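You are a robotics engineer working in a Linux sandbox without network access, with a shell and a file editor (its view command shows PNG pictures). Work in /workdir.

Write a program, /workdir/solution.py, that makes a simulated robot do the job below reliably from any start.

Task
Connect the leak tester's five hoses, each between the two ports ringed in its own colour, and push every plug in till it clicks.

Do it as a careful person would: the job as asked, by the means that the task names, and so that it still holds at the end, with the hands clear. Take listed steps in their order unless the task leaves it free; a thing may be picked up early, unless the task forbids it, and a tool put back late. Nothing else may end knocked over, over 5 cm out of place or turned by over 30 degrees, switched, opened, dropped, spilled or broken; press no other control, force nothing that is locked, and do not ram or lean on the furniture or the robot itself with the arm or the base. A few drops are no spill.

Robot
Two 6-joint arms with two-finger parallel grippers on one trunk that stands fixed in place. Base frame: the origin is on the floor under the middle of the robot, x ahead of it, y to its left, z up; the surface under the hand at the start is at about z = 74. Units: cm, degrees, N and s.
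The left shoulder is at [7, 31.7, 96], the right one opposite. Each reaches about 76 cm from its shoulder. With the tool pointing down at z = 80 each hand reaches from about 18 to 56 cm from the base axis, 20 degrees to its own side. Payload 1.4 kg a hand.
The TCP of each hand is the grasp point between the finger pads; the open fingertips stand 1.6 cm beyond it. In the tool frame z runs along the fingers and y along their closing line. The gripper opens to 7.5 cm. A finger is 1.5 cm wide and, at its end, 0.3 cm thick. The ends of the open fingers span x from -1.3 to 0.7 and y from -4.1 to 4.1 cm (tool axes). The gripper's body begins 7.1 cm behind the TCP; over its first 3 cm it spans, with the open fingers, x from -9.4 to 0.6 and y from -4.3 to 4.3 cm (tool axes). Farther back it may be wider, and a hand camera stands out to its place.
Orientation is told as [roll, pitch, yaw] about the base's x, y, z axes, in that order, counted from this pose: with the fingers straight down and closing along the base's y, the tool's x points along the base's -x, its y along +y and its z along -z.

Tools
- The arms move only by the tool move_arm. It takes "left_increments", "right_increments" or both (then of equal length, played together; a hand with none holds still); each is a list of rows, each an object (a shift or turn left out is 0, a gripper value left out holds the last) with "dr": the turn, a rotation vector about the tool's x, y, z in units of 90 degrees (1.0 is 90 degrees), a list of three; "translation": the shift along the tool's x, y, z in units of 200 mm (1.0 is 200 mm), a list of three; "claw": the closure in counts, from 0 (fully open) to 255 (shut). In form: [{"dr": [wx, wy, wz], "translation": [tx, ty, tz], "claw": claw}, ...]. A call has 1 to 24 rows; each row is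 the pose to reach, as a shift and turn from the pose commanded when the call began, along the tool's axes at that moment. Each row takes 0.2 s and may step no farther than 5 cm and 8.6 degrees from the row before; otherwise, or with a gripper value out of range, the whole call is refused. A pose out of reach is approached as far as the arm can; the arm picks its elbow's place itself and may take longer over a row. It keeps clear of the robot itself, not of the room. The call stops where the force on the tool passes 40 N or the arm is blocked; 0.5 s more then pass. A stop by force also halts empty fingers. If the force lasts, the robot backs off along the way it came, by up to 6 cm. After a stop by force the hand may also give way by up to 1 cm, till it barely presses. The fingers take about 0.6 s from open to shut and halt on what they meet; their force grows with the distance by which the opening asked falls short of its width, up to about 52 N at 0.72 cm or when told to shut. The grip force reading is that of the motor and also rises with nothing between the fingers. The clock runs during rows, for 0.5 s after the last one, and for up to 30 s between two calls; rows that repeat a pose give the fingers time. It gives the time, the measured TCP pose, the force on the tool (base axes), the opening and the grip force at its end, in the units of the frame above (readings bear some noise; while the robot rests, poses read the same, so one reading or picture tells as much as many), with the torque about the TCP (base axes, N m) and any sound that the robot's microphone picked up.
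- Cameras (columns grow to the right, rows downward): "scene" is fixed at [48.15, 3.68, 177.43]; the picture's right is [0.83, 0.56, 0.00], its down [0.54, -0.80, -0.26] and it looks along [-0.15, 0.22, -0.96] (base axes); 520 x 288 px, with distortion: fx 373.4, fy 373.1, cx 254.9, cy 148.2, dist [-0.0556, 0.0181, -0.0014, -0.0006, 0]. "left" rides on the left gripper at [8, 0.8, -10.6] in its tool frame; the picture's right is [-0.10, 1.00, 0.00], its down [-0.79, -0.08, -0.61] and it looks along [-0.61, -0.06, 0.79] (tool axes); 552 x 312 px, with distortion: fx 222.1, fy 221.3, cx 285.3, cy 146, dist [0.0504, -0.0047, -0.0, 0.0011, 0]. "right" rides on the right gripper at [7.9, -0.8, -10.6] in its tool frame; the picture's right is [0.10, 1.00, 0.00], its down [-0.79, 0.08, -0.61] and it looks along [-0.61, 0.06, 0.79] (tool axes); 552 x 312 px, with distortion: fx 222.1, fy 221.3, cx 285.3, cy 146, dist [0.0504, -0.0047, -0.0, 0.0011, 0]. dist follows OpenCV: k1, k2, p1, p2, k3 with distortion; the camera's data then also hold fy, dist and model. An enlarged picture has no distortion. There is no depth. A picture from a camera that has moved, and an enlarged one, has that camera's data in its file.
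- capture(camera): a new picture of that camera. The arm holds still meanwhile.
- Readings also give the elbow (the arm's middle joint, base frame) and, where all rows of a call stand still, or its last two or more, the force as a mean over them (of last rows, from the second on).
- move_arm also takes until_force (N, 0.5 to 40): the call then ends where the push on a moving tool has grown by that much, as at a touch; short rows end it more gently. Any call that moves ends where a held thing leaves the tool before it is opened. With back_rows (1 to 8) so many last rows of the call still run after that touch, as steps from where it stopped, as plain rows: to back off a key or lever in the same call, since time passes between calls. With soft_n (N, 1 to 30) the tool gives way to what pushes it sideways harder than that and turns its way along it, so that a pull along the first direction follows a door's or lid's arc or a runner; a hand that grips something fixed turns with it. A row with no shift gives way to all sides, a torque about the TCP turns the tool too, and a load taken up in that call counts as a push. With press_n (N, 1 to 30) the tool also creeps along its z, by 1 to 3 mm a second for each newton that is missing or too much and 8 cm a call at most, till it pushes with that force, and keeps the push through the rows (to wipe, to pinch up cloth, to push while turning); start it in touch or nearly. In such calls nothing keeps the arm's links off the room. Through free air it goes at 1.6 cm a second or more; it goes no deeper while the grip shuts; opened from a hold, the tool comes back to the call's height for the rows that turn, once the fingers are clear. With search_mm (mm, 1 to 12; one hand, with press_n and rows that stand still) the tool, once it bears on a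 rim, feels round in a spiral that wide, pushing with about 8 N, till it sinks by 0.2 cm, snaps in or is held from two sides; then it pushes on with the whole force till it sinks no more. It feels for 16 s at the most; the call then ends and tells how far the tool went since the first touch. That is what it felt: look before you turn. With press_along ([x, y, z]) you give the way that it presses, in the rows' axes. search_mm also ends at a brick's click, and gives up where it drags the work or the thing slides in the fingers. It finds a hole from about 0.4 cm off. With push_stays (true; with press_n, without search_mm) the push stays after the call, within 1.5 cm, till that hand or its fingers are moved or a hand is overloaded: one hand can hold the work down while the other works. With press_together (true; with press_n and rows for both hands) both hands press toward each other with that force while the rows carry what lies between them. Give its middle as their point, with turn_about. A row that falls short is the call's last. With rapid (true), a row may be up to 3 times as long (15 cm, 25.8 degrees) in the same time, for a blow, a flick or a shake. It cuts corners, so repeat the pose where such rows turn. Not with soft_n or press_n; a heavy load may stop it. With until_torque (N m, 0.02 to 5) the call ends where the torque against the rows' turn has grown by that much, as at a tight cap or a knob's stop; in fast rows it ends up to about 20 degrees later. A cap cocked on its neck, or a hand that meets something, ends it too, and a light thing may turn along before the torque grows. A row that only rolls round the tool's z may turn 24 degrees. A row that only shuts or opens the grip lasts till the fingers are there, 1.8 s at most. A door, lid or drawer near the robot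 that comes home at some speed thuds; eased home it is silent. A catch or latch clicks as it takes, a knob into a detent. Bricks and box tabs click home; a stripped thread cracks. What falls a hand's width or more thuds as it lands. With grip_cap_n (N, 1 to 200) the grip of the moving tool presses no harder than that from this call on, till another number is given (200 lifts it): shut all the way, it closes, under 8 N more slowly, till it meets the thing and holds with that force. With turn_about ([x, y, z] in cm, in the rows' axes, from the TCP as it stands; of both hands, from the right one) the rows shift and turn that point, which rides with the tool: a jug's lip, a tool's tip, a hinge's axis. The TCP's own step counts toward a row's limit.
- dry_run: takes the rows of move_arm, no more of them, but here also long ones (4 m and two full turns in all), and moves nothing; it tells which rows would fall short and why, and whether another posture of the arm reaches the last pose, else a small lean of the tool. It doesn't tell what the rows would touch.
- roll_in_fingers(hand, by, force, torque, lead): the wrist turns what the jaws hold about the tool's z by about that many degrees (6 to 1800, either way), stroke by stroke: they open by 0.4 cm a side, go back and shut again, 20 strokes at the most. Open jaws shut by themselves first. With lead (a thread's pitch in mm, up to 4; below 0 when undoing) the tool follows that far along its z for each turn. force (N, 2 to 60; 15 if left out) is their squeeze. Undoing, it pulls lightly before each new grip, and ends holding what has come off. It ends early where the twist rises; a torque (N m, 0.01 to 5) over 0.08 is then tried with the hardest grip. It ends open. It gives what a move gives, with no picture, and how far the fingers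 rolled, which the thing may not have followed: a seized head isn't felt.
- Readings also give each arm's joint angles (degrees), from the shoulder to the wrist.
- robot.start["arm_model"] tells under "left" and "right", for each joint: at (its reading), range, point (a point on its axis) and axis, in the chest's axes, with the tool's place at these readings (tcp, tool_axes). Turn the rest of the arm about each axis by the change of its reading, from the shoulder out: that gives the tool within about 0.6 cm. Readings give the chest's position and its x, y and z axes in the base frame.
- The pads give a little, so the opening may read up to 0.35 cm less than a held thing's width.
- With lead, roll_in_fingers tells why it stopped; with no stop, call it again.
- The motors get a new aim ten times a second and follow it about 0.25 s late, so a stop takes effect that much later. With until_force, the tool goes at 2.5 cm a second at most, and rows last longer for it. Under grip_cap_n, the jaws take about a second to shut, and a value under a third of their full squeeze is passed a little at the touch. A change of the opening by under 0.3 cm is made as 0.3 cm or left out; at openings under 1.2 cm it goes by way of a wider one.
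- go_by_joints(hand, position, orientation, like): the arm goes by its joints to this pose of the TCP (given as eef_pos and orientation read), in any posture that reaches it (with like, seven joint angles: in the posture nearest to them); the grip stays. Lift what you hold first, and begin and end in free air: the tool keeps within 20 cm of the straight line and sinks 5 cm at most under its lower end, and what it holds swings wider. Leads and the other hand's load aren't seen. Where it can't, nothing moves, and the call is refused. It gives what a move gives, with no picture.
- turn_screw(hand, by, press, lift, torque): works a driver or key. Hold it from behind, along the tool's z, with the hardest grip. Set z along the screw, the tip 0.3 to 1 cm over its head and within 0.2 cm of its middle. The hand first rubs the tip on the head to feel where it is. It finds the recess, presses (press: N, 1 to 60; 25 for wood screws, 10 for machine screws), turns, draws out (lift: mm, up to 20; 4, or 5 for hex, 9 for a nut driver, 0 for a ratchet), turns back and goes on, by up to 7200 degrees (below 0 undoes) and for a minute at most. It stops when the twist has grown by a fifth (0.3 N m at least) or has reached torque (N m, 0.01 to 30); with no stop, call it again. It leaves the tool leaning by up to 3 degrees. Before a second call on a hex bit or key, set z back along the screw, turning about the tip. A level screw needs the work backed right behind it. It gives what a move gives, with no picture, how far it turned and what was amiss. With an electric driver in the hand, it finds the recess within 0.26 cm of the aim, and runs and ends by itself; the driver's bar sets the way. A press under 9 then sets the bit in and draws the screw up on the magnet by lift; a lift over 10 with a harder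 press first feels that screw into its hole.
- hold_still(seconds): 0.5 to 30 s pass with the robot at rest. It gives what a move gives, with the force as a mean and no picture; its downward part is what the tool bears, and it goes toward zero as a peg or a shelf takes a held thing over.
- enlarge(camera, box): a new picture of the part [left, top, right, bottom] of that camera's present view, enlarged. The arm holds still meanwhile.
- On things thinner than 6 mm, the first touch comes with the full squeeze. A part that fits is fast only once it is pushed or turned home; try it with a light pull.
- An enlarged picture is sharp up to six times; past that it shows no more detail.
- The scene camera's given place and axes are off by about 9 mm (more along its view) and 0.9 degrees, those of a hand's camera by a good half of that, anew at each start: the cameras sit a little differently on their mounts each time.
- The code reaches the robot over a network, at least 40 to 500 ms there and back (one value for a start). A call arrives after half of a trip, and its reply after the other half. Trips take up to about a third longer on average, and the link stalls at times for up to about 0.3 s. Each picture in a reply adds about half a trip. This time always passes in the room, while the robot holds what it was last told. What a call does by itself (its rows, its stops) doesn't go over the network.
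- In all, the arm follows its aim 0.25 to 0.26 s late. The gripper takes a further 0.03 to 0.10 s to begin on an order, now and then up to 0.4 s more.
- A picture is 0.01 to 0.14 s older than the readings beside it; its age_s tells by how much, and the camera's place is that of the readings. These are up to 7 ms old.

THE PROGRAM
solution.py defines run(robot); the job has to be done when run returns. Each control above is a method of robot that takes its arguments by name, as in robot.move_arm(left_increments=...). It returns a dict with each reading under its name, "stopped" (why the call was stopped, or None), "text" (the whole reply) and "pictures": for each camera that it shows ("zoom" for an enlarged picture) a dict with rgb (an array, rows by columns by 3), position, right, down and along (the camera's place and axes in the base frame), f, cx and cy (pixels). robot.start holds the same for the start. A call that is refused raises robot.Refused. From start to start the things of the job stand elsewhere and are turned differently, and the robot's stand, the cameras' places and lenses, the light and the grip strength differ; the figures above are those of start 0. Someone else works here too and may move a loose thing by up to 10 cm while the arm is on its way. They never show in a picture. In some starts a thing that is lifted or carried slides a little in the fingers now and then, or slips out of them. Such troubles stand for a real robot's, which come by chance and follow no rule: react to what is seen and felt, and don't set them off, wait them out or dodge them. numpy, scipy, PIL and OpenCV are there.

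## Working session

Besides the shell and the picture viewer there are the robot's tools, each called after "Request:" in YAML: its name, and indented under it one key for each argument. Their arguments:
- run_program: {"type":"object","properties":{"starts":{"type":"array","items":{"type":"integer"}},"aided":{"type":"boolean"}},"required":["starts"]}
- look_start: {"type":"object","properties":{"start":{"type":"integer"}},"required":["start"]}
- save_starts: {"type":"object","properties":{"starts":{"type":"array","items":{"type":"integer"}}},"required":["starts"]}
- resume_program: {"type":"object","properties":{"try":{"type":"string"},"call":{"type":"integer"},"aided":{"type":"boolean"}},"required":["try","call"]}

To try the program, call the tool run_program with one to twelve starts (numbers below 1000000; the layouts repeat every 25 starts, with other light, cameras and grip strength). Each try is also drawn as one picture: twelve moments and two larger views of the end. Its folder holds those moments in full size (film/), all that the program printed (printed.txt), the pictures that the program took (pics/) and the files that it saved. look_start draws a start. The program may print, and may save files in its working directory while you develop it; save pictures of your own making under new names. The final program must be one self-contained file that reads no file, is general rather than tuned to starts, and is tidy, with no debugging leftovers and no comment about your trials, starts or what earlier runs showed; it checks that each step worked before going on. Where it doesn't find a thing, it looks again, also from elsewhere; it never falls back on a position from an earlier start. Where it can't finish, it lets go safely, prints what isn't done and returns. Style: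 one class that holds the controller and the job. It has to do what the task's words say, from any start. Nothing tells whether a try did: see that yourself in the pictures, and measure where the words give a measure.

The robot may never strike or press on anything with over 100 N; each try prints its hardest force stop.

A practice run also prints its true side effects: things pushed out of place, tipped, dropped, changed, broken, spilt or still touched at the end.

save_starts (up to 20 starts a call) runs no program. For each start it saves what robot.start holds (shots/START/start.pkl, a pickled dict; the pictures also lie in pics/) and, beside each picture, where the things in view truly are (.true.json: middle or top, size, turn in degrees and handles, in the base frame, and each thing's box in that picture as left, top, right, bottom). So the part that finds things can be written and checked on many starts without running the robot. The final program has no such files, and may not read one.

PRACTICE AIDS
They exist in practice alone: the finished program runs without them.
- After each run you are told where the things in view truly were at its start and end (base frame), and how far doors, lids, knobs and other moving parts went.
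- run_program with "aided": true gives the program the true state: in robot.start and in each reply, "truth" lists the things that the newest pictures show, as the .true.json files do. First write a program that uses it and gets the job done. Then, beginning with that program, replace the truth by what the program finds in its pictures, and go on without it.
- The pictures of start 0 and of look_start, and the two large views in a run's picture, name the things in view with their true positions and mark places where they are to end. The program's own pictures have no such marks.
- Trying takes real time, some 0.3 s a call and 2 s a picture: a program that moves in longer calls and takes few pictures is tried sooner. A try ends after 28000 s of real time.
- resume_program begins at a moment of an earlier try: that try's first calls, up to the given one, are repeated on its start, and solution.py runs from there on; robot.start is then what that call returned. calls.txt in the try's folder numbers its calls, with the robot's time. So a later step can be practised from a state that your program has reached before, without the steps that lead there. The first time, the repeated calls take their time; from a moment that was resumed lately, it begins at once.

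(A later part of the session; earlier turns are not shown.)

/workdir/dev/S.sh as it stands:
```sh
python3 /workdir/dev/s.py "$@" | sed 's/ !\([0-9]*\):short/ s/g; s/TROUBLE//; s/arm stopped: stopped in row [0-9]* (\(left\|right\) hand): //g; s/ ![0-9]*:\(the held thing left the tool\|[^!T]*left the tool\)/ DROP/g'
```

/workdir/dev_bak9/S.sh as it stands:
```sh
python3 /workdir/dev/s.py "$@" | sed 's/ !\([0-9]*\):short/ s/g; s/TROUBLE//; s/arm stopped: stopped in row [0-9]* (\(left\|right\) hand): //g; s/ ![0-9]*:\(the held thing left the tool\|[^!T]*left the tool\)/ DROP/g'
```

Request:
run_program:
  starts: [50,95,61,60,64,63,52,53,59,66,68,71]
  aided: true

```text
start 50: the program ran to its end; ended at 1988 s after 1300 calls; force stops 0; side effects: none; picture: runs/037_start50/film.png
truly, at the start (base frame, cm): blue hose middle [53.2, 45.0, 74.5]; blue plug middle [54.7, 61.2, 74.7], turned -11.0 degrees; blue plug middle [53.2, 28.7, 74.7], turned -177.0 degrees; red hose middle [38.8, 46.3, 74.4]; red plug middle [35.3, 62.2, 74.7], turned 34.0 degrees; red plug middle [42.2, 30.4, 74.7], turned -169.0 degrees; white hose middle [54.0, 53.3, 74.4]; white plug middle [50.6, 69.3, 74.7], turned -170.0 degrees; white plug middle [58.1, 37.5, 74.7], turned 13.0 degrees; green hose middle [39.0, 8.9, 74.4]; green plug middle [45.1, 24.1, 74.7], turned -21.0 degrees; green plug middle [33.0, -6.2, 74.7], turned -18.0 degrees; yellow hose middle [60.9, 25.2, 74.4]; yellow plug middle [65.1, 41.0, 74.7], turned -15.0 degrees; yellow plug middle [56.7, 9.4, 74.7], turned 165.0 degrees; leak tester middle [26.7, 34.2, 76.9], turned -91.0 degrees
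truly, at the end (base frame, cm): blue hose middle [22.7, 21.4, 84.7]; blue plug middle [22.2, 27.1, 79.7], turned -66.0 degrees; blue plug middle [29.7, 20.2, 80.7], turned 150.0 degrees; red hose middle [33.8, 40.7, 80.0]; red plug middle [29.5, 41.2, 80.7], turned -103.0 degrees; red plug middle [43.0, 41.7, 77.0], turned -163.0 degrees; white hose middle [27.7, 26.7, 87.8]; white plug middle [22.3, 20.1, 79.7], turned 158.0 degrees; white plug middle [29.6, 34.2, 80.7], turned 166.0 degrees; green hose middle [23.2, 41.8, 84.7]; green plug middle [29.4, 48.2, 80.7], turned -14.0 degrees; green plug middle [22.1, 34.1, 79.7], turned -43.0 degrees; yellow hose middle [27.4, 34.1, 87.1]; yellow plug middle [22.0, 41.1, 79.7], turned -127.0 degrees; yellow plug middle [29.7, 27.1, 80.7], turned -167.0 degrees; hand nut middle [30.8, -24.2, 90.9], turned -90.0 degrees
Setback: the arm stopped: stopped in row 4 (left hand): the arm was blocked (hand on something outside); the commanded pose is now the measured one
Setback: the arm stopped: stopped in row 9 (left hand): the held thing left the tool; the commanded pose is now the measured one
Setback: the red plug is out of reach
Setback: the red plug is out of reach
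Setback: the arm stopped: stopped in row 7 (left hand): the held thing left the tool; the commanded pose is now the measured one
Setback: the arm stopped: stopped in row 11 (left hand): the held thing left the tool; the commanded pose is now the measured one
Setback: the arm stopped: stopped in row 4 (left hand): the held thing left the tool; the commanded pose is now the measured one
Setback: the arm stopped: stopped in row 9 (left hand): the held thing left the tool; the commanded pose is now the measured one
Setback: the red plug has moved
Setback: the red plug was missed
Setback: the plug has left the fingers
Setback: no loose plug in sight: red
Setback: no loose plug in sight: red
Setback: the arm stopped: stopped in row 3 (left hand): the held thing left the tool; the commanded pose is now the measured one
Setback: the red plug is out of reach
Setback: the red plug is out of reach
Not done: the red plug at the manifold

start 95: the program ran to its end; ended at 1405 s after 899 calls; force stops 0; side effects: none; picture: runs/037_start95/film.png
truly, at the start (base frame, cm): blue hose middle [55.0, -8.6, 74.4]; blue plug middle [55.4, 7.7, 74.7], turned -1.0 degrees; blue plug middle [54.6, -24.9, 74.7], turned 178.0 degrees; red hose middle [62.8, -6.6, 74.4]; red plug middle [61.9, -22.8, 74.7], turned 177.0 degrees; white hose middle [75.8, -16.7, 74.4]; white plug middle [74.0, -0.5, 74.7], turned 7.0 degrees; white plug middle [77.7, -32.9, 74.7], turned -178.0 degrees; green hose middle [57.3, -51.9, 74.4]; green plug middle [58.7, -35.7, 74.7], turned -4.0 degrees; green plug middle [55.8, -68.1, 74.7], turned 171.0 degrees; yellow hose middle [62.5, -50.7, 74.4]; yellow plug middle [64.4, -34.5, 74.7], turned -7.0 degrees; yellow plug middle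 [60.5, -66.9, 74.7], turned 173.0 degrees; leak tester middle [39.7, -28.2, 76.8], turned -90.0 degrees; plunger middle [50.8, 37.3, 80.7], turned -50.0 degrees
truly, at the end (base frame, cm): blue hose middle [34.4, -36.6, 88.4]; blue plug middle [30.7, -33.3, 79.7], turned -138.0 degrees; blue plug middle [38.1, -40.5, 80.7], turned -168.0 degrees; red hose middle [32.0, -16.9, 85.8]; red plug middle [30.8, -12.3, 79.7], turned -136.0 degrees; red plug middle [38.3, -19.4, 80.7], turned -170.0 degrees; white hose middle [82.5, -16.3, 74.4]; white plug middle [82.4, -0.1, 74.7], turned -173.0 degrees; white plug middle [80.1, -32.4, 74.7], turned -12.0 degrees; green hose middle [32.1, -18.7, 85.6]; green plug middle [38.3, -12.4, 80.7], turned -12.0 degrees; green plug middle [30.7, -26.3, 79.7], turned -66.0 degrees; yellow hose middle [36.0, -26.3, 87.6]; yellow plug middle [38.1, -33.4, 80.7], turned 11.0 degrees; yellow plug middle [30.7, -19.4, 79.7], turned 21.0 degrees; plunger middle [50.8, 42.3, 80.7], turned -70.0 degrees
Setback: the arm stopped: stopped in row 5 (right hand): the held thing left the tool; the commanded pose is now the measured one
Setback: the green plug was missed
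Setback: the green plug has moved
Setback: the green plug was missed
Setback: the white hose is out of reach
Setback: the white hose is out of reach
Setback: the white hose is out of reach
Setback: the white hose is out of reach
Setback: the white hose is out of reach
Setback: the white hose is out of reach
Setback: the white hose is out of reach
Setback: the white hose is out of reach
Setback: the white hose is out of reach
Setback: the white hose is out of reach
Setback: the white hose is out of reach
Setback: the white hose is out of reach
Not done: the white plug at the block, the white plug at the manifold

start 61: the program ran to its end; ended at 2099 s after 1483 calls; force stops 1, the hardest at 40 N; side effects: none; picture: runs/037_start61/film.png
truly, at the start (base frame, cm): blue hose middle [60.0, -6.2, 74.4]; blue plug middle [60.0, 10.1, 74.7], turned 0.0 degrees; blue plug middle [60.0, -22.5, 74.7], turned 180.0 degrees; red hose middle [63.4, -5.3, 74.4]; red plug middle [63.1, 11.0, 74.7], turned 2.0 degrees; red plug middle [63.7, -21.6, 74.7], turned -179.0 degrees; white hose middle [71.8, -9.6, 74.4]; white plug middle [71.9, 6.7, 74.7], turned 0.0 degrees; white plug middle [71.8, -25.9, 74.7], turned 176.0 degrees; green hose middle [56.3, -45.3, 74.4]; green plug middle [60.8, -29.7, 74.7], turned -15.0 degrees; green plug middle [51.8, -61.0, 74.7], turned 164.0 degrees; yellow hose middle [60.7, -53.3, 74.4]; yellow plug middle [65.3, -37.6, 74.7], turned -16.0 degrees; yellow plug middle [56.0, -68.9, 74.7], turned 163.0 degrees; plunger middle [50.8, 37.3, 80.7], turned -50.0 degrees
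truly, at the end (base frame, cm): blue hose middle [36.0, -40.1, 84.8]; blue plug middle [35.1, -34.8, 79.7], turned -104.0 degrees; blue plug middle [43.4, -40.9, 80.7], turned -162.0 degrees; red hose middle [37.2, -16.5, 88.9]; red plug middle [32.6, -14.0, 79.7], turned -150.0 degrees; red plug middle [40.8, -20.1, 80.7], turned -153.0 degrees; white hose middle [40.3, -34.5, 88.0]; white plug middle [36.0, -41.8, 79.7], turned 119.0 degrees; white plug middle [41.7, -27.0, 80.7], turned -165.0 degrees; green hose middle [37.9, -21.9, 83.7]; green plug middle [34.3, -27.9, 79.7], turned 53.0 degrees; green plug middle [40.0, -13.1, 80.7], turned 111.0 degrees; yellow hose middle [39.7, -27.4, 83.9]; yellow plug middle [42.6, -34.0, 80.7], turned 1.0 degrees; yellow plug middle [33.4, -20.9, 79.7], turned 31.0 degrees; plunger middle [50.8, 47.3, 80.7], turned -90.0 degrees
Setback: the green plug does not show in the fingers
Setback: the green plug is out of reach
Setback: the yellow plug has moved
Setback: the green plug does not stand up in the fingers
Setback: the arm stopped: stopped in row 7 (right hand): the held thing left the tool; the commanded pose is now the measured one
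Setback: the arm stopped: stopped in row 5 (right hand): the held thing left the tool; the commanded pose is now the measured one
Setback: the arm stopped: stopped in row 5 (right hand): the force on the tool passed its limit at 40 N (the readings are from after the stop); the commanded pose is now the measured one
Setback: the green plug does not stand up in the fingers
Setback: the arm stopped: stopped in row 3 (right hand): the held thing left the tool; the commanded pose is now the measured one
Setback: the green plug has moved
Setback: the green plug does not show in the fingers
Setback: the green plug has moved
All ten plugs have clicked home.

start 60: the program ran to its end; ended at 1568 s after 936 calls; force stops 1, the hardest at 40 N; side effects: none; picture: runs/037_start60/film.png
truly, at the start (base frame, cm): blue hose middle [44.1, 55.1, 74.4]; blue plug middle [45.1, 71.3, 74.7], turned -3.0 degrees; blue plug middle [43.0, 38.8, 74.7], turned 176.0 degrees; red hose middle [48.5, 52.7, 74.4]; red plug middle [48.4, 69.0, 74.7], turned 0.0 degrees; red plug middle [48.3, 36.4, 74.7], turned 178.0 degrees; white hose middle [57.4, 47.8, 74.4]; white plug middle [53.1, 63.6, 74.7], turned 16.0 degrees; white plug middle [61.7, 32.1, 74.7], turned -169.0 degrees; green hose middle [53.8, 18.2, 74.4]; green plug middle [54.8, 34.5, 74.7], turned 179.0 degrees; green plug middle [52.8, 2.0, 74.7], turned -1.0 degrees; yellow hose middle [55.9, 18.0, 74.6]; yellow plug middle [48.7, 32.4, 74.7], turned 35.0 degrees; yellow plug middle [58.5, 2.2, 74.7], turned -177.0 degrees; worn segment middle [24.8, -12.2, 75.4], turned -55.0 degrees
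truly, at the end (base frame, cm): blue hose middle [27.4, 29.9, 89.0]; red hose middle [28.7, 51.2, 88.5]; red plug middle [23.1, 54.2, 79.7], turned -114.0 degrees; white hose middle [29.0, 33.3, 86.8]; white plug middle [23.3, 26.2, 79.7], turned 136.0 degrees; green hose middle [28.1, 46.6, 86.6]; green plug middle [23.2, 40.1, 79.7], turned -66.0 degrees; yellow hose middle [56.0, 26.7, 74.5]; yellow plug middle [41.3, 29.4, 76.5], turned -85.0 degrees; yellow plug middle [70.9, 31.8, 74.7], turned 122.0 degrees; hand nut middle [30.8, -24.2, 90.9], turned -90.0 degrees; end collar middle [30.8, -24.2, 88.9], turned -90.0 degrees; segment middle [30.8, -24.2, 86.7], turned -90.0 degrees; leak tester middle [32.2, 38.4, 76.8], turned -90.0 degrees; segment middle [30.8, -24.2, 83.9], turned -90.0 degrees; segment middle [30.8, -24.2, 81.0], turned -90.0 degrees
Setback: something keeps the hand off the yellow plug
Setback: the arm stopped: stopped in row 1 (left hand): the held thing left the tool; the commanded pose is now the measured one
Setback: the plug has left the fingers
Setback: something keeps the hand off the yellow plug
Setback: the arm stopped: stopped in row 3 (left hand): the force on the tool passed its limit at 40 N (the readings are from after the stop); the commanded pose is now the measured one
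Setback: something keeps the hand off the yellow plug
Setback: something keeps the hand off the yellow plug
Setback: something keeps the hand off the yellow plug
Setback: something keeps the hand off the yellow plug
Setback: something keeps the hand off the yellow plug
Setback: something keeps the hand off the yellow plug
Setback: something keeps the hand off the yellow plug
Setback: something keeps the hand off the yellow plug
Setback: something keeps the hand off the yellow plug
Setback: something keeps the hand off the yellow plug
Setback: something keeps the hand off the yellow plug
Not done: the yellow plug at the block, the yellow plug at the manifold

start 64: the program ran to its end; ended at 1724 s after 986 calls; force stops 0; side effects: leak hose red is still touched; picture: runs/037_start64/film.png
truly, at the start (base frame, cm): blue hose middle [58.5, 49.7, 74.4]; blue plug middle [57.9, 65.9, 74.7], turned 3.0 degrees; blue plug middle [59.1, 33.4, 74.7], turned -178.0 degrees; red hose middle [65.4, 39.8, 74.4]; red plug middle [62.4, 55.8, 74.7], turned 11.0 degrees; red plug middle [68.4, 23.8, 74.7], turned -170.0 degrees; white hose middle [71.2, 48.1, 74.4]; white plug middle [68.3, 64.1, 74.7], turned 11.0 degrees; white plug middle [74.1, 32.0, 74.7], turned -174.0 degrees; green hose middle [57.3, 9.5, 74.4]; green plug middle [56.4, 25.8, 74.7], turned 4.0 degrees; green plug middle [58.3, -6.8, 74.7], turned 179.0 degrees; yellow hose middle [60.0, 2.5, 74.4]; yellow plug middle [58.9, 18.7, 74.7], turned 4.0 degrees; yellow plug middle [60.9, -13.8, 74.7], turned -177.0 degrees; worn segment middle [39.8, -17.2, 75.4], turned -55.0 degrees
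truly, at the end (base frame, cm): blue hose middle [33.0, 23.7, 84.7]; blue plug middle [32.5, 29.7, 79.7], turned -110.0 degrees; blue plug middle [40.3, 23.0, 80.7], turned -165.0 degrees; red hose middle [14.3, 41.8, 109.5]; red plug middle [16.0, 40.5, 98.2], turned 173.0 degrees; red plug middle [12.4, 44.5, 103.2], turned 87.0 degrees; white hose middle [38.9, 29.7, 86.7]; white plug middle [32.8, 22.8, 79.7], turned 168.0 degrees; white plug middle [39.8, 37.0, 80.7], turned -168.0 degrees; green hose middle [33.4, 44.6, 85.0]; green plug middle [39.3, 51.1, 80.7], turned 9.0 degrees; green plug middle [32.3, 36.7, 79.7], turned -126.0 degrees; yellow hose middle [38.3, 36.2, 85.7]; yellow plug middle [40.0, 30.0, 80.7], turned -69.0 degrees; yellow plug middle [32.0, 43.7, 79.7], turned 47.0 degrees; hand nut middle [45.8, -29.2, 90.9], turned -90.0 degrees
Setback: the yellow plug has moved
Setback: the red plug was missed
Setback: the arm stopped: stopped in row 4 (left hand): the held thing left the tool; the commanded pose is now the measured one
Setback: the red plug was lost from sight
Setback: no loose plug in sight: red
Setback: no loose plug in sight: red
Setback: the red plug was lost from sight
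Setback: the red plug was lost from sight
Setback: the red plug was lost from sight
Setback: the red plug was lost from sight
Setback: no loose plug in sight: red
Setback: no loose plug in sight: red
Setback: no loose plug in sight: red
Setback: the red plug was lost from sight
Setback: the red plug was lost from sight
Setback: the red plug was lost from sight
Not done: the red plug at the block, the red plug at the manifold

start 63: the program ran to its end; ended at 1177 s after 746 calls; force stops 0; side effects: none; picture: runs/037_start63/film.png
truly, at the start (base frame, cm): blue hose middle [50.5, 40.6, 74.4]; blue plug middle [50.8, 56.8, 74.7], turned -1.0 degrees; blue plug middle [50.2, 24.2, 74.7], turned 178.0 degrees; red hose middle [63.3, 47.8, 74.4]; red plug middle [57.8, 63.2, 74.7], turned 20.0 degrees; red plug middle [68.8, 32.5, 74.7], turned -161.0 degrees; white hose middle [68.7, 43.6, 74.4]; white plug middle [63.8, 59.2, 74.7], turned 18.0 degrees; white plug middle [73.6, 28.1, 74.7], turned -167.0 degrees; green hose middle [50.5, 0.8, 74.4]; green plug middle [54.6, 16.6, 74.7], turned -14.0 degrees; green plug middle [46.3, -15.0, 74.7], turned 161.0 degrees; yellow hose middle [64.9, 12.8, 74.4]; yellow plug middle [64.3, 29.1, 74.7], turned 2.0 degrees; yellow plug middle [65.5, -3.5, 74.7], turned -178.0 degrees; leak tester middle [34.5, 36.7, 76.8], turned -90.0 degrees
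truly, at the end (base frame, cm): blue hose middle [27.2, 25.4, 86.1]; blue plug middle [25.5, 31.4, 79.7], turned -179.0 degrees; blue plug middle [33.0, 24.5, 80.7], turned 169.0 degrees; red hose middle [27.5, 48.9, 88.7]; red plug middle [32.9, 45.5, 80.7], turned -10.0 degrees; red plug middle [25.4, 52.5, 79.8], turned 49.0 degrees; white hose middle [30.1, 31.2, 88.2]; white plug middle [33.0, 38.5, 80.7], turned -33.0 degrees; white plug middle [25.5, 24.5, 79.7], turned -43.0 degrees; green hose middle [30.8, 45.1, 87.9]; green plug middle [32.9, 52.5, 80.7], turned -12.0 degrees; green plug middle [25.5, 38.5, 79.7], turned -44.0 degrees; yellow hose middle [26.6, 36.7, 86.2]; yellow plug middle [33.0, 31.5, 80.8], turned -99.0 degrees; yellow plug middle [25.4, 45.4, 79.7], turned 91.0 degrees; hand nut middle [40.8, -29.2, 90.9], turned -90.0 degrees
Setback: the blue plug does not show in the fingers
Setback: the arm stopped: stopped in row 7 (left hand): the held thing left the tool; the commanded pose is now the measured one
Setback: the white hose was missed
All ten plugs have clicked home.

start 52: the program ran to its end; ended at 807 s after 580 calls; force stops 0; side effects: none; picture: runs/037_start52/film.png
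truly, at the start (base frame, cm): blue hose middle [51.1, 45.2, 74.4]; blue plug middle [51.8, 61.5, 74.7], turned 178.0 degrees; blue plug middle [50.6, 28.9, 74.7], turned -1.0 degrees; red hose middle [67.5, 36.1, 74.7]; red plug middle [69.6, 52.3, 74.7], turned -13.0 degrees; red plug middle [66.6, 19.8, 74.7], turned -179.0 degrees; white hose middle [67.7, 47.8, 74.4]; white plug middle [61.8, 63.1, 74.7], turned 19.0 degrees; white plug middle [73.5, 32.6, 74.7], turned -159.0 degrees; green hose middle [57.2, 23.4, 74.4]; green plug middle [54.6, 39.5, 74.7], turned 4.0 degrees; green plug middle [61.8, 7.8, 74.7], turned -159.0 degrees; yellow hose middle [61.9, 14.9, 74.4]; yellow plug middle [56.8, 30.4, 74.7], turned -162.0 degrees; yellow plug middle [67.6, -0.4, 74.7], turned 20.0 degrees; leak tester middle [35.2, 33.7, 76.8], turned -90.0 degrees
truly, at the end (base frame, cm): blue hose middle [29.0, 25.4, 87.4]; blue plug middle [26.2, 28.6, 79.7], turned -114.0 degrees; blue plug middle [33.7, 21.5, 80.7], turned -168.0 degrees; red hose middle [30.7, 46.3, 88.9]; red plug middle [26.2, 49.6, 79.7], turned -114.0 degrees; red plug middle [33.7, 42.5, 80.7], turned 169.0 degrees; white hose middle [30.5, 28.2, 88.2]; white plug middle [26.2, 21.6, 79.7], turned 137.0 degrees; white plug middle [33.6, 35.5, 80.7], turned 168.0 degrees; green hose middle [27.5, 43.2, 85.1]; green plug middle [33.7, 49.6, 80.7], turned 9.0 degrees; green plug middle [26.2, 35.5, 79.7], turned -65.0 degrees; yellow hose middle [31.0, 35.1, 86.8]; yellow plug middle [33.7, 28.5, 80.7], turned -20.0 degrees; yellow plug middle [26.2, 42.5, 79.7], turned 45.0 degrees; hand nut middle [40.8, -29.2, 90.9], turned -90.0 degrees
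Setback: the red plug has moved
All ten plugs have clicked home.

start 53: the program ran to its end; ended at 813 s after 576 calls; force stops 0; side effects: none; picture: runs/037_start53/film.png
truly, at the start (base frame, cm): blue hose middle [50.0, 53.8, 74.4]; blue plug middle [50.0, 70.1, 74.7], turned 1.0 degrees; blue plug middle [50.0, 37.5, 74.7], turned 179.0 degrees; red hose middle [58.1, 47.7, 74.6]; red plug middle [51.7, 62.7, 74.7], turned 18.0 degrees; red plug middle [66.5, 33.8, 74.7], turned -142.0 degrees; white hose middle [60.5, 50.3, 74.4]; white plug middle [61.3, 66.6, 74.7], turned -178.0 degrees; white plug middle [58.3, 34.2, 74.7], turned -11.0 degrees; green hose middle [50.8, 11.8, 74.4]; green plug middle [51.7, 28.1, 74.7], turned -3.0 degrees; green plug middle [49.9, -4.4, 74.7], turned 173.0 degrees; yellow hose middle [54.7, 14.0, 74.4]; yellow plug middle [55.4, 30.3, 74.7], turned -2.0 degrees; yellow plug middle [53.9, -2.3, 74.7], turned 177.0 degrees; worn segment middle [29.8, -12.2, 75.4], turned -55.0 degrees
truly, at the end (base frame, cm): blue hose middle [27.5, 27.4, 89.0]; blue plug middle [24.3, 31.3, 79.7], turned -121.0 degrees; blue plug middle [30.9, 23.5, 80.7], turned 174.0 degrees; red hose middle [30.6, 48.6, 89.0]; red plug middle [33.3, 44.4, 80.7], turned -17.0 degrees; red plug middle [26.6, 52.2, 79.7], turned 60.0 degrees; white hose middle [26.2, 31.5, 86.2]; white plug middle [23.5, 24.3, 79.7], turned 130.0 degrees; white plug middle [32.5, 37.4, 80.7], turned -177.0 degrees; green hose middle [27.5, 45.7, 85.2]; green plug middle [34.1, 51.4, 80.7], turned -2.0 degrees; green plug middle [25.0, 38.2, 79.7], turned -74.0 degrees; yellow hose middle [27.2, 38.3, 87.5]; yellow plug middle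 [31.8, 30.5, 80.8], turned -14.0 degrees; yellow plug middle [25.8, 45.3, 79.7], turned 39.0 degrees; hand nut middle [35.8, -24.2, 90.9], turned -90.0 degrees
All ten plugs have clicked home.

start 59: the program ran to its end; ended at 956 s after 627 calls; force stops 0; side effects: none; picture: runs/037_start59/film.png
truly, at the start (base frame, cm): blue hose middle [54.3, 55.4, 74.4]; blue plug middle [54.3, 71.7, 74.7], turned 0.0 degrees; blue plug middle [54.2, 39.1, 74.7], turned 179.0 degrees; red hose middle [59.4, 39.5, 75.2]; red plug middle [50.6, 52.6, 75.8], turned 71.0 degrees; red plug middle [63.9, 24.1, 74.8], turned -152.0 degrees; white hose middle [63.6, 53.8, 74.7]; white plug middle [64.9, 70.0, 74.7], turned -6.0 degrees; white plug middle [61.5, 37.6, 74.7], turned 174.0 degrees; green hose middle [54.4, 15.9, 74.4]; green plug middle [55.7, 32.2, 74.7], turned -4.0 degrees; green plug middle [53.2, -0.3, 74.7], turned 171.0 degrees; yellow hose middle [58.9, 13.3, 74.4]; yellow plug middle [60.4, 29.5, 74.7], turned -5.0 degrees; yellow plug middle [57.3, -3.0, 74.7], turned 174.0 degrees; worn segment middle [34.8, -12.2, 75.4], turned -55.0 degrees
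truly, at the end (base frame, cm): blue hose middle [30.0, 33.8, 87.6]; blue plug middle [27.4, 36.9, 79.8], turned -116.0 degrees; blue plug middle [34.1, 29.2, 80.7], turned -171.0 degrees; red hose middle [34.2, 53.8, 88.6]; red plug middle [29.3, 57.8, 79.7], turned -74.0 degrees; red plug middle [36.1, 50.0, 80.7], turned 141.0 degrees; white hose middle [30.1, 36.9, 87.9]; white plug middle [26.6, 29.9, 79.7], turned 129.0 degrees; white plug middle [35.4, 43.1, 80.7], turned -175.0 degrees; green hose middle [30.0, 51.3, 85.1]; green plug middle [36.8, 57.1, 80.7], turned 4.0 degrees; green plug middle [28.0, 43.8, 79.7], turned -71.0 degrees; yellow hose middle [31.2, 43.7, 88.6]; yellow plug middle [34.7, 36.2, 80.9], turned -11.0 degrees; yellow plug middle [28.7, 50.7, 79.8], turned 48.0 degrees; leak tester middle [36.8, 41.2, 76.8], turned -95.0 degrees
All ten plugs have clicked home.

start 66: the program ran to its end; ended at 827 s after 614 calls; force stops 0; side effects: none; picture: runs/037_start66/film.png
truly, at the start (base frame, cm): blue hose middle [47.6, 51.2, 74.4]; blue plug middle [48.0, 67.5, 74.7], turned -1.0 degrees; blue plug middle [47.1, 34.9, 74.7], turned 178.0 degrees; red hose middle [62.0, 44.8, 74.4]; red plug middle [61.4, 61.1, 74.7], turned 2.0 degrees; red plug middle [62.4, 28.5, 74.7], turned -179.0 degrees; white hose middle [58.2, 55.8, 74.4]; white plug middle [57.2, 72.1, 74.7], turned 4.0 degrees; white plug middle [59.1, 39.5, 74.7], turned 179.0 degrees; green hose middle [47.4, 11.7, 74.4]; green plug middle [48.1, 28.0, 74.7], turned -2.0 degrees; green plug middle [46.7, -4.6, 74.7], turned 173.0 degrees; yellow hose middle [54.5, 18.5, 74.4]; yellow plug middle [52.0, 34.7, 74.7], turned 9.0 degrees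; yellow plug middle [57.0, 2.4, 74.7], turned -172.0 degrees; worn segment middle [29.8, -12.2, 75.4], turned -55.0 degrees
truly, at the end (base frame, cm): blue hose middle [26.6, 25.1, 88.6]; blue plug middle [24.1, 29.5, 79.8], turned -135.0 degrees; blue plug middle [31.6, 22.6, 80.7], turned 165.0 degrees; red hose middle [29.4, 48.0, 88.6]; red plug middle [24.0, 50.5, 79.7], turned -112.0 degrees; red plug middle [31.5, 43.5, 80.7], turned -168.0 degrees; white hose middle [26.0, 30.6, 84.7]; white plug middle [24.1, 22.6, 79.7], turned 113.0 degrees; white plug middle [31.5, 36.5, 80.7], turned -170.0 degrees; green hose middle [25.2, 44.1, 85.3]; green plug middle [31.4, 50.6, 80.7], turned -13.0 degrees; green plug middle [24.0, 36.5, 79.7], turned -64.0 degrees; yellow hose middle [29.2, 35.9, 85.8]; yellow plug middle [31.6, 29.5, 80.7], turned -39.0 degrees; yellow plug middle [24.0, 43.5, 79.7], turned 45.0 degrees; hand nut middle [35.8, -24.2, 90.9], turned -90.0 degrees
All ten plugs have clicked home.

start 68: the program ran to its end; ended at 2228 s after 1268 calls; force stops 3, the hardest at 40 N; side effects: none; picture: runs/037_start68/film.png
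truly, at the start (base frame, cm): blue hose middle [60.0, -6.2, 74.4]; blue plug middle [60.0, 10.1, 74.7], turned 0.0 degrees; blue plug middle [60.0, -22.5, 74.7], turned 180.0 degrees; red hose middle [63.4, -7.4, 74.4]; red plug middle [63.4, 8.9, 74.7], turned 0.0 degrees; red plug middle [63.4, -23.7, 74.7], turned 180.0 degrees; white hose middle [68.9, -11.6, 74.4]; white plug middle [69.3, 4.7, 74.7], turned -1.0 degrees; white plug middle [68.4, -27.9, 74.7], turned 174.0 degrees; green hose middle [56.4, -45.9, 74.4]; green plug middle [61.2, -30.3, 74.7], turned -17.0 degrees; green plug middle [51.6, -61.5, 74.7], turned 159.0 degrees; yellow hose middle [71.2, -39.2, 74.4]; yellow plug middle [74.8, -23.3, 74.7], turned -13.0 degrees; yellow plug middle [67.6, -55.1, 74.7], turned 167.0 degrees; leak tester middle [43.7, -28.6, 76.8], turned -93.0 degrees
truly, at the end (base frame, cm): blue hose middle [61.1, -26.3, 76.2]; blue plug middle [55.9, -37.0, 74.9], turned -1.0 degrees; blue plug middle [57.9, -16.4, 74.7], turned -136.0 degrees; red hose middle [39.0, -15.7, 88.9]; red plug middle [42.5, -19.8, 80.7], turned -169.0 degrees; white hose middle [68.7, -15.0, 74.9]; white plug middle [61.4, -5.9, 74.7], turned -84.0 degrees; white plug middle [63.0, -21.2, 74.7], turned -138.0 degrees; green hose middle [37.3, -18.6, 86.0]; green plug middle [42.9, -12.7, 80.7], turned -18.0 degrees; green plug middle [34.7, -26.4, 79.7], turned -86.0 degrees; yellow hose middle [39.7, -26.3, 85.8]; yellow plug middle [41.9, -33.8, 80.7], turned -12.0 degrees; plunger middle [50.8, 47.3, 80.7], turned -90.0 degrees; plunger middle [50.8, 42.3, 80.7], turned -70.0 degrees; plunger middle [50.8, 37.3, 80.7], turned -50.0 degrees
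Setback: the arm stopped: stopped in row 1 (right hand): the force on the tool passed its limit at 40 N (the readings are from after the stop); the commanded pose is now the measured one
Setback: the white plug was missed
Setback: the arm stopped: stopped in row 1 (right hand): the force on the tool passed its limit at 40 N (the readings are from after the stop); the commanded pose is now the measured one
Setback: the white plug was missed
Setback: the yellow plug has moved
Setback: the white plug was missed
Setback: the white plug is out of reach
Setback: the blue plug does not show in the fingers
Setback: the blue plug does not show in the fingers
Setback: no loose plug in sight: blue
Setback: no loose plug in sight: blue
Setback: the white plug does not show in the fingers
Setback: the blue hose was missed
Setback: the blue plug was missed
Setback: the blue plug does not stand up in the fingers
Setback: the blue plug does not show in the fingers
Not done: the blue plug at the block, the white plug at the block, the blue plug at the manifold, the white plug at the manifold

start 71: the program ran to its end; ended at 879 s after 646 calls; force stops 0; side effects: none; picture: runs/037_start71/film.png
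truly, at the start (base frame, cm): blue hose middle [50.4, 52.1, 74.4]; blue plug middle [41.7, 65.9, 74.7], turned -146.0 degrees; blue plug middle [59.7, 38.7, 74.7], turned 38.0 degrees; red hose middle [48.7, 52.7, 74.5]; red plug middle [48.9, 69.0, 74.7], turned -179.0 degrees; red plug middle [48.7, 36.4, 74.7], turned 0.0 degrees; white hose middle [52.1, 53.9, 74.6]; white plug middle [51.7, 70.2, 74.7], turned 1.0 degrees; white plug middle [51.8, 37.6, 74.7], turned -174.0 degrees; green hose middle [50.6, 12.5, 74.4]; green plug middle [46.1, 28.1, 74.7], turned -164.0 degrees; green plug middle [55.3, -3.2, 74.7], turned 16.0 degrees; yellow hose middle [54.8, 15.0, 74.5]; yellow plug middle [60.3, 30.4, 74.7], turned -20.0 degrees; yellow plug middle [48.2, 0.1, 74.7], turned 156.0 degrees; worn segment middle [24.8, -12.2, 75.4], turned -55.0 degrees
truly, at the end (base frame, cm): blue hose middle [22.5, 25.6, 84.7]; blue plug middle [22.2, 31.0, 79.7], turned -114.0 degrees; blue plug middle [29.7, 24.1, 80.7], turned 173.0 degrees; red hose middle [25.5, 49.1, 89.0]; red plug middle [21.8, 52.0, 79.7], turned 157.0 degrees; red plug middle [29.4, 45.1, 80.7], turned -97.0 degrees; white hose middle [27.4, 30.9, 87.7]; white plug middle [22.2, 24.0, 79.7], turned 161.0 degrees; white plug middle [29.5, 38.1, 80.7], turned 170.0 degrees; green hose middle [23.3, 45.6, 85.0]; green plug middle [29.3, 52.1, 80.7], turned -12.0 degrees; green plug middle [22.0, 37.9, 79.7], turned -42.0 degrees; yellow hose middle [27.1, 38.2, 86.6]; yellow plug middle [29.6, 31.0, 80.7], turned 14.0 degrees; yellow plug middle [21.9, 45.0, 79.7], turned 46.0 degrees; hand nut middle [30.8, -24.2, 90.9], turned -90.0 degrees
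All ten plugs have clicked home.
```

```bash
cd /workdir; sh dev/S.sh '037_start50' | cut -c1-900;  sh dev/S.sh '037_start95' | cut -c1-600; sh dev/S.sh '037_start61' | cut -c1-600
```

```text
#### 037_start50 band 26.3 {'red': 45, 'yellow': 0, 'green': 70, 'blue': 0, 'white': 0} pinch green [ 24.95 -19.87 -4.2 ] 0 aside 0.08 [-0.14 -0. -0.3 ] shift [ 2.99 -0.03 0. ] pinched 0.43 band 26.3 {'red': 44, 'yellow': 0, 'green': 32, 'blue': 0, 'white': 0} pinch red [23.23 2.6 -4.2 ] 5 aside -0.11 [-0.02 0.07 -0.2 ] shift [ 4.68 -0.05 0. ] pinched 0.43 tug 4 [ 0.97 -1.63 0.29] band 26.3 {'red': 50, 'yellow': 0, 'green': 37, 'blue': 0, 'white': 0} pinch red [24.28 6.04 -4.2 ] 0 aside 0.06 [-0.13 -0.02 -0.29] shift [ 5.62 -0.06 0. ] pinched 0.43 tug 4 [ 1.77 -1.63 0.27] tug 8 [ 0.39 -2.42 0.03] band 26.3 {'red': 35, 'yellow': 0, 'green': 31, 'blue': 0, 'white': 0} pinch red [23.95 12.36 -4.2 ] 0 aside 0.43 [-0.1 -0.04 -0.23] shift [ 8.14 -0.09 0. ] pinched 0.43 tug 4 [ 4.69 -1.34 1.1 ] tug 8 [ 2.78 -1.15 1. ] tug 11 [ 1.26 -0.94 0.98] band 26.3 {'red': 10, 'yellow': 0, 'green': 32, 'bl
220(0) G[27,-10 h81 d0] φ64 C C φ19~ φ19 OK21
264(1) G[30,13 h0 d39] c4 F F φ-1~ φ2~ x g0.6 x g-0.6 φ-2~ x g-0.6 x OK21
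339(2) B[31,-5 h-95 d0] φ65 C C φ23 φ23 x OK21
395(3) B[30,-9 h6 d37] F F φ9 φ10~ x OK21
443(4) Y[34,-25 h-98 d-1] φ64 C C φ11 φ-15? !488:the tool changed by as much as was asked OK21 hooked [0.0, 0.2, -0.6]
493(5) Y[32,-2 h12 d26] F F φ8 φ8 OK21
535(6) R[37,1 h-57 d0] at(0.4,-0.5,-0.1) !552:heard: thud T552:he
557(6) W[37,5 h-64 d0] φ65~ C C φ11 φ-14? OK21
605(7) W[32,3 h4 d19] F F0.6 F0.5 F φ-4~ φ-2? OK21
645(8) R[32,-2 h-56 d-1] φ67 C C φ25 φ27 OK21
696(9) R[17,19 h143 d-8] T711:red is out of reach
716(9) R[17,19 h140 d9] T725:red is out of reach
730(9) anew red (1, 3) back(0.6,0.1,0.1) unplug 8 [ 0.19 -0.14 0.36] {'snap'} !742:heard: pop unplug 14 [1.69 0.79 2.58] {'pop'} !743:the tool changed by as much as was asked hooked [0.7, 0.8, -1.1] laid out [28.74 14.16 -1.01]
751(8) follow(-0.7,-0.1,1.6) R[32,15 h-125 d4] rg-0.4 φ76 C DROP T787:he
792(8) R[26,11 h-140 d0] c5 φ63~ C DROP T816:h
821(8) R[29,-2 h-7 d1] laid out [28.88 13.7 -1.31]
842(8) R[26,8 h74 d0] c3 φ72~ C C0.9 C0.9 C0.8 C0.8 φ58 C C0.8 C0.7 C0.7 C0.6 φ53 C DROP T888:he
893(8) R[24,9 h-124 d0] c3 φ74 C C1.0 C1.0 C0.9 C0.8 φ56 C DROP T932:he
937(8) R[28,-1 h2 d-6] hov1.3(-1.2,-0.9) T946:red has moved
951(8) R[27,-2 h-8 d-7] laid out [28.6 13.61 -1.35]
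972(8) R[29,14 h132 d0] hov0.6(0.5,-0.0) back(-0.7,-0.0,-0.6) T984:red was missed
989(8) R[33,12 h109 d0] φ56~ C C T1018:has left fingers
1022(8) R[27,13 h-174 d0] rg-0.4 φ67~ C C φ12~ φ11~ OK21
1081(9) T1103:no loose in sight: red
1110(9) T1125:no loose in sight: red
1132(9) anew red (1, 3) unplug 8 [0.05 0.02 0.33] {'snap'} !1142:heard: pop unplug 14 [1.52 0.76 2.45] {'pop'} laid out [28.84 14.05 -0.86]
1148(8) R[21,20 h-153 d0] c8 rg-0.4 φ67 C C0.8 C0.7 C0.5 DROP T1193:he
1198(8) R[25,1 h111 d14] φ62 C C φ33 approach 30 -25 0 0.6 φ36 OK21
1248(9) R[21,8 h77 d41] T1271:red is out of reach
1276(9) R[21,8 h76 d39] T1295:red is out of reach END 9 1988.3
#### 037_start95
34(0) G[29,-9 h84 d0] DROP T56:h
61(0) B[25,2 h-92 d0] φ67 C C φ-4~ φ-4~ x x OK21
135(1) B[32,-12 h0 d25] c4 F F φ6~ φ4? OK26
178(2) G[29,-8 h87 d0] at(-0.0,0.6,0.1) T196:green was missed
201(2) G[29,-8 h86 d0] hov0.9(1.2,-0.6) T216:green has moved
221(2) R[32,4 h-91 d0] c8 φ78 C C φ18 φ18 OK21
271(3) R[32,9 h-2 d36] hov1.5(-0.9,-0.0) c5 F0.7 F F φ8~ φ13? x g0.5 x OK26
338(4) G[30,-8 h85 d0] hov1.5(0.9,-0.5) at(-0.5,-2.8,0.3) T362:green was missed
367(4) G[29,-8 h84 d0] at(-0.1,-0.3,0.5) φ65 C C φ25 φ24~ OK21
415(5) G[32,9 h-10 d24] hov1.5(0.9,0.3) F F φ23 φ22 OK21
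457(6) Y[29,-7 h88 d1] hov1.5(0.6,-0.0) φ65 C C φ17 φ16~ OK21
503(7) Y[32,-10 h-6 d24] c4 F F F φ14 φ13 OK21
551(8) W[50,-5 h-101 d0] T572:white hose is out of reach
577(8) W[52,27 h94 d1] T604:white hose is out of reach
611(8) W[50,-5 h-102 d0] T636:white hose is out of reach
641(8) W[52,27 h95 d0] T664:white hose is out of reach
671(8) W[50,-5 h-101 d0] T694:white hose is out of reach
699(8) W[52,27 h92 d2] T724:white hose is out of reach
729(8) W[50,-5 h-102 d0] T752:white hose is out of reach
757(8) W[52,27 h108 d-13] T782:white hose is out of reach
787(8) W[50,-5 h-108 d-5] T808:white hose is out of reach
813(8) W[52,27 h94 d0] T836:white hose is out of reach
841(8) W[50,-5 h-102 d0] T866:white hose is out of reach
871(8) W[52,27 h90 d5] T894:white hose is out of reach END 8 1404.5
#### 037_start61
32(0) G[27,-4 h70 d0] at(-0.1,-0.3,0.5) φ74 C C φ28 φ28 X26(-1.2,-0.1,-1.2) g0.3 x x x x x OK21
123(1) G[31,12 h0 d21] c4 F0.4 F F φ41 C C φ52? φ56? φ57? φ75~ F-0.8 F-0.8 φ23~ φ67 back(0.0,0.2,1.4) C C φ59? φ59? φ26? T211:green does not show in fingers
219(1) G[23,12 h171 d13] T225:green is out of reach
230(1) anew green (1, 4) unplug 8 [0.01 0.11 0.22] {'snap'} !239:heard: pop unplug 14 [1.68 0.96 3.79] {'pop'} laid out [26.1 -8.22 -0.72]
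246(0) Y[30,-13 h98 d0] hov0.6(1.1,-0.5) c3 T255:yellow has moved
260(0) Y[30,-13 h68 d3] φ66 C C φ17 φ17 OK21
314(1) Y[33,-7 h11 d20] c5 F F0.4 F φ-4 φ-5 F0.4 F F φ22 φ22 OK21
373(2) B[26,3 h-94 d-4] c6 φ69 C C φ6 φ5 ring(0.7,0.2,-0.2) OK21
419(3) B[33,-10 h-1 d22] hov1.4(-0.6,-0.1) c5 F F φ5 φ5 OK21
462(4) G[31,14 h-42 d0] at(-0.1,-0.0,0.5) φ69 C C φ52 C C φ47 C C φ48 C C φ48 T524:green does not stand up in fingers laid out [26.06 -8.04 -0.87]
533(4) G[25,-3 h64 d26] hov1.5(-0.6,0.3) rg-0.1 φ75 C DROP T568:h
573(4) G[27,14 h-34 d1] laid out [25.89 -1.83 -1.47]
599(4) G[29,-5 h51 d0] laid out [25.76 -1.75 -1.48]
618(4) G[25,2 h94 d0] φ71 C C0.4 C φ53 C DROP T652:h
657(4) R[33,4 h-98 d0] c4 rg-0.8 φ63 C C φ30 φ30 x x x x x x x φ30 X26(-0.9,0.1,-1.2) g0.4 x x x x x x φ29 noring X26(-0.9,-0.1,-1.3) g0.4 x x x x x x φ28 OK21
865(5) R[31,13 h18 d36] c6 F0.5 F F φ8 φ8 OK21
909(6) W[32,-1 h-85 d0] hov1.5(0.9,0.3) c6 !920:rce on the tool passed its limit at 40 N T920:f
925(6) W[32,-1 h-85 d0] c6 at(-0.1,0.9,0.4) φ68~ C C φ26 φ25 OK21
980(7) W[32,4 h7 d28] hov1.3(-0.3,-0.6) c5 F F φ11 φ11~ ring(0.7,-0.1,-0.2) OK21
1028(8) G[35,27 h-30 d0] c7 rg-0.8 φ66 C C0.5 C φ54 C C φ42 C-2.7 C-2.7 φ47 C C φ40 T1109:green does not stand up in fingers laid out [25.88 -8.31 -1.12]
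1118(8) G[25,-7 h-175 d0] rg-0.8 φ64 C C0.4 C0.5 C φ43 C-3.2 C-2.6 φ46 C DROP T1183:h
1188(8) G[25,12 h-177 d0] hov1.5(1.2,0.5) T1201:green has moved
1206(8) G[27,34 h-153 d0] c4 rg-0.8 φ78 C C φ46 C C φ43 C-2.0 C-2.1 φ50 C C φ35~ φ33 x x OK26
1320(9) G[23,12 h104 d0] c4 rg-0.4 F0.6 F-1.1 F-1.3 φ-10? φ-2? φ-20? φ2? F-0.8 F-0.8 φ-11~ F1.9 F1.9 F-0.8 F-0.7 φ-5? φ-19? F1.7 F1.5 F1.4 F1.1 F-2.3 φ-6? φ3? T1407:green does not show in fingers
1415(9) G[22,6 h-58 d9] hov0.4(0.1,0.5) c4 T1422:green has moved
1427(9) G[23,8 h-39 d66] hov1.0(-0.5,0.8) c7 at(0.2,-0.2,0.5) F0.8 F0.5 F F φ31 φ29 OK21
1472(10) seats [] seats [] seats [] seats [] seats [] END 10 2098.8
```

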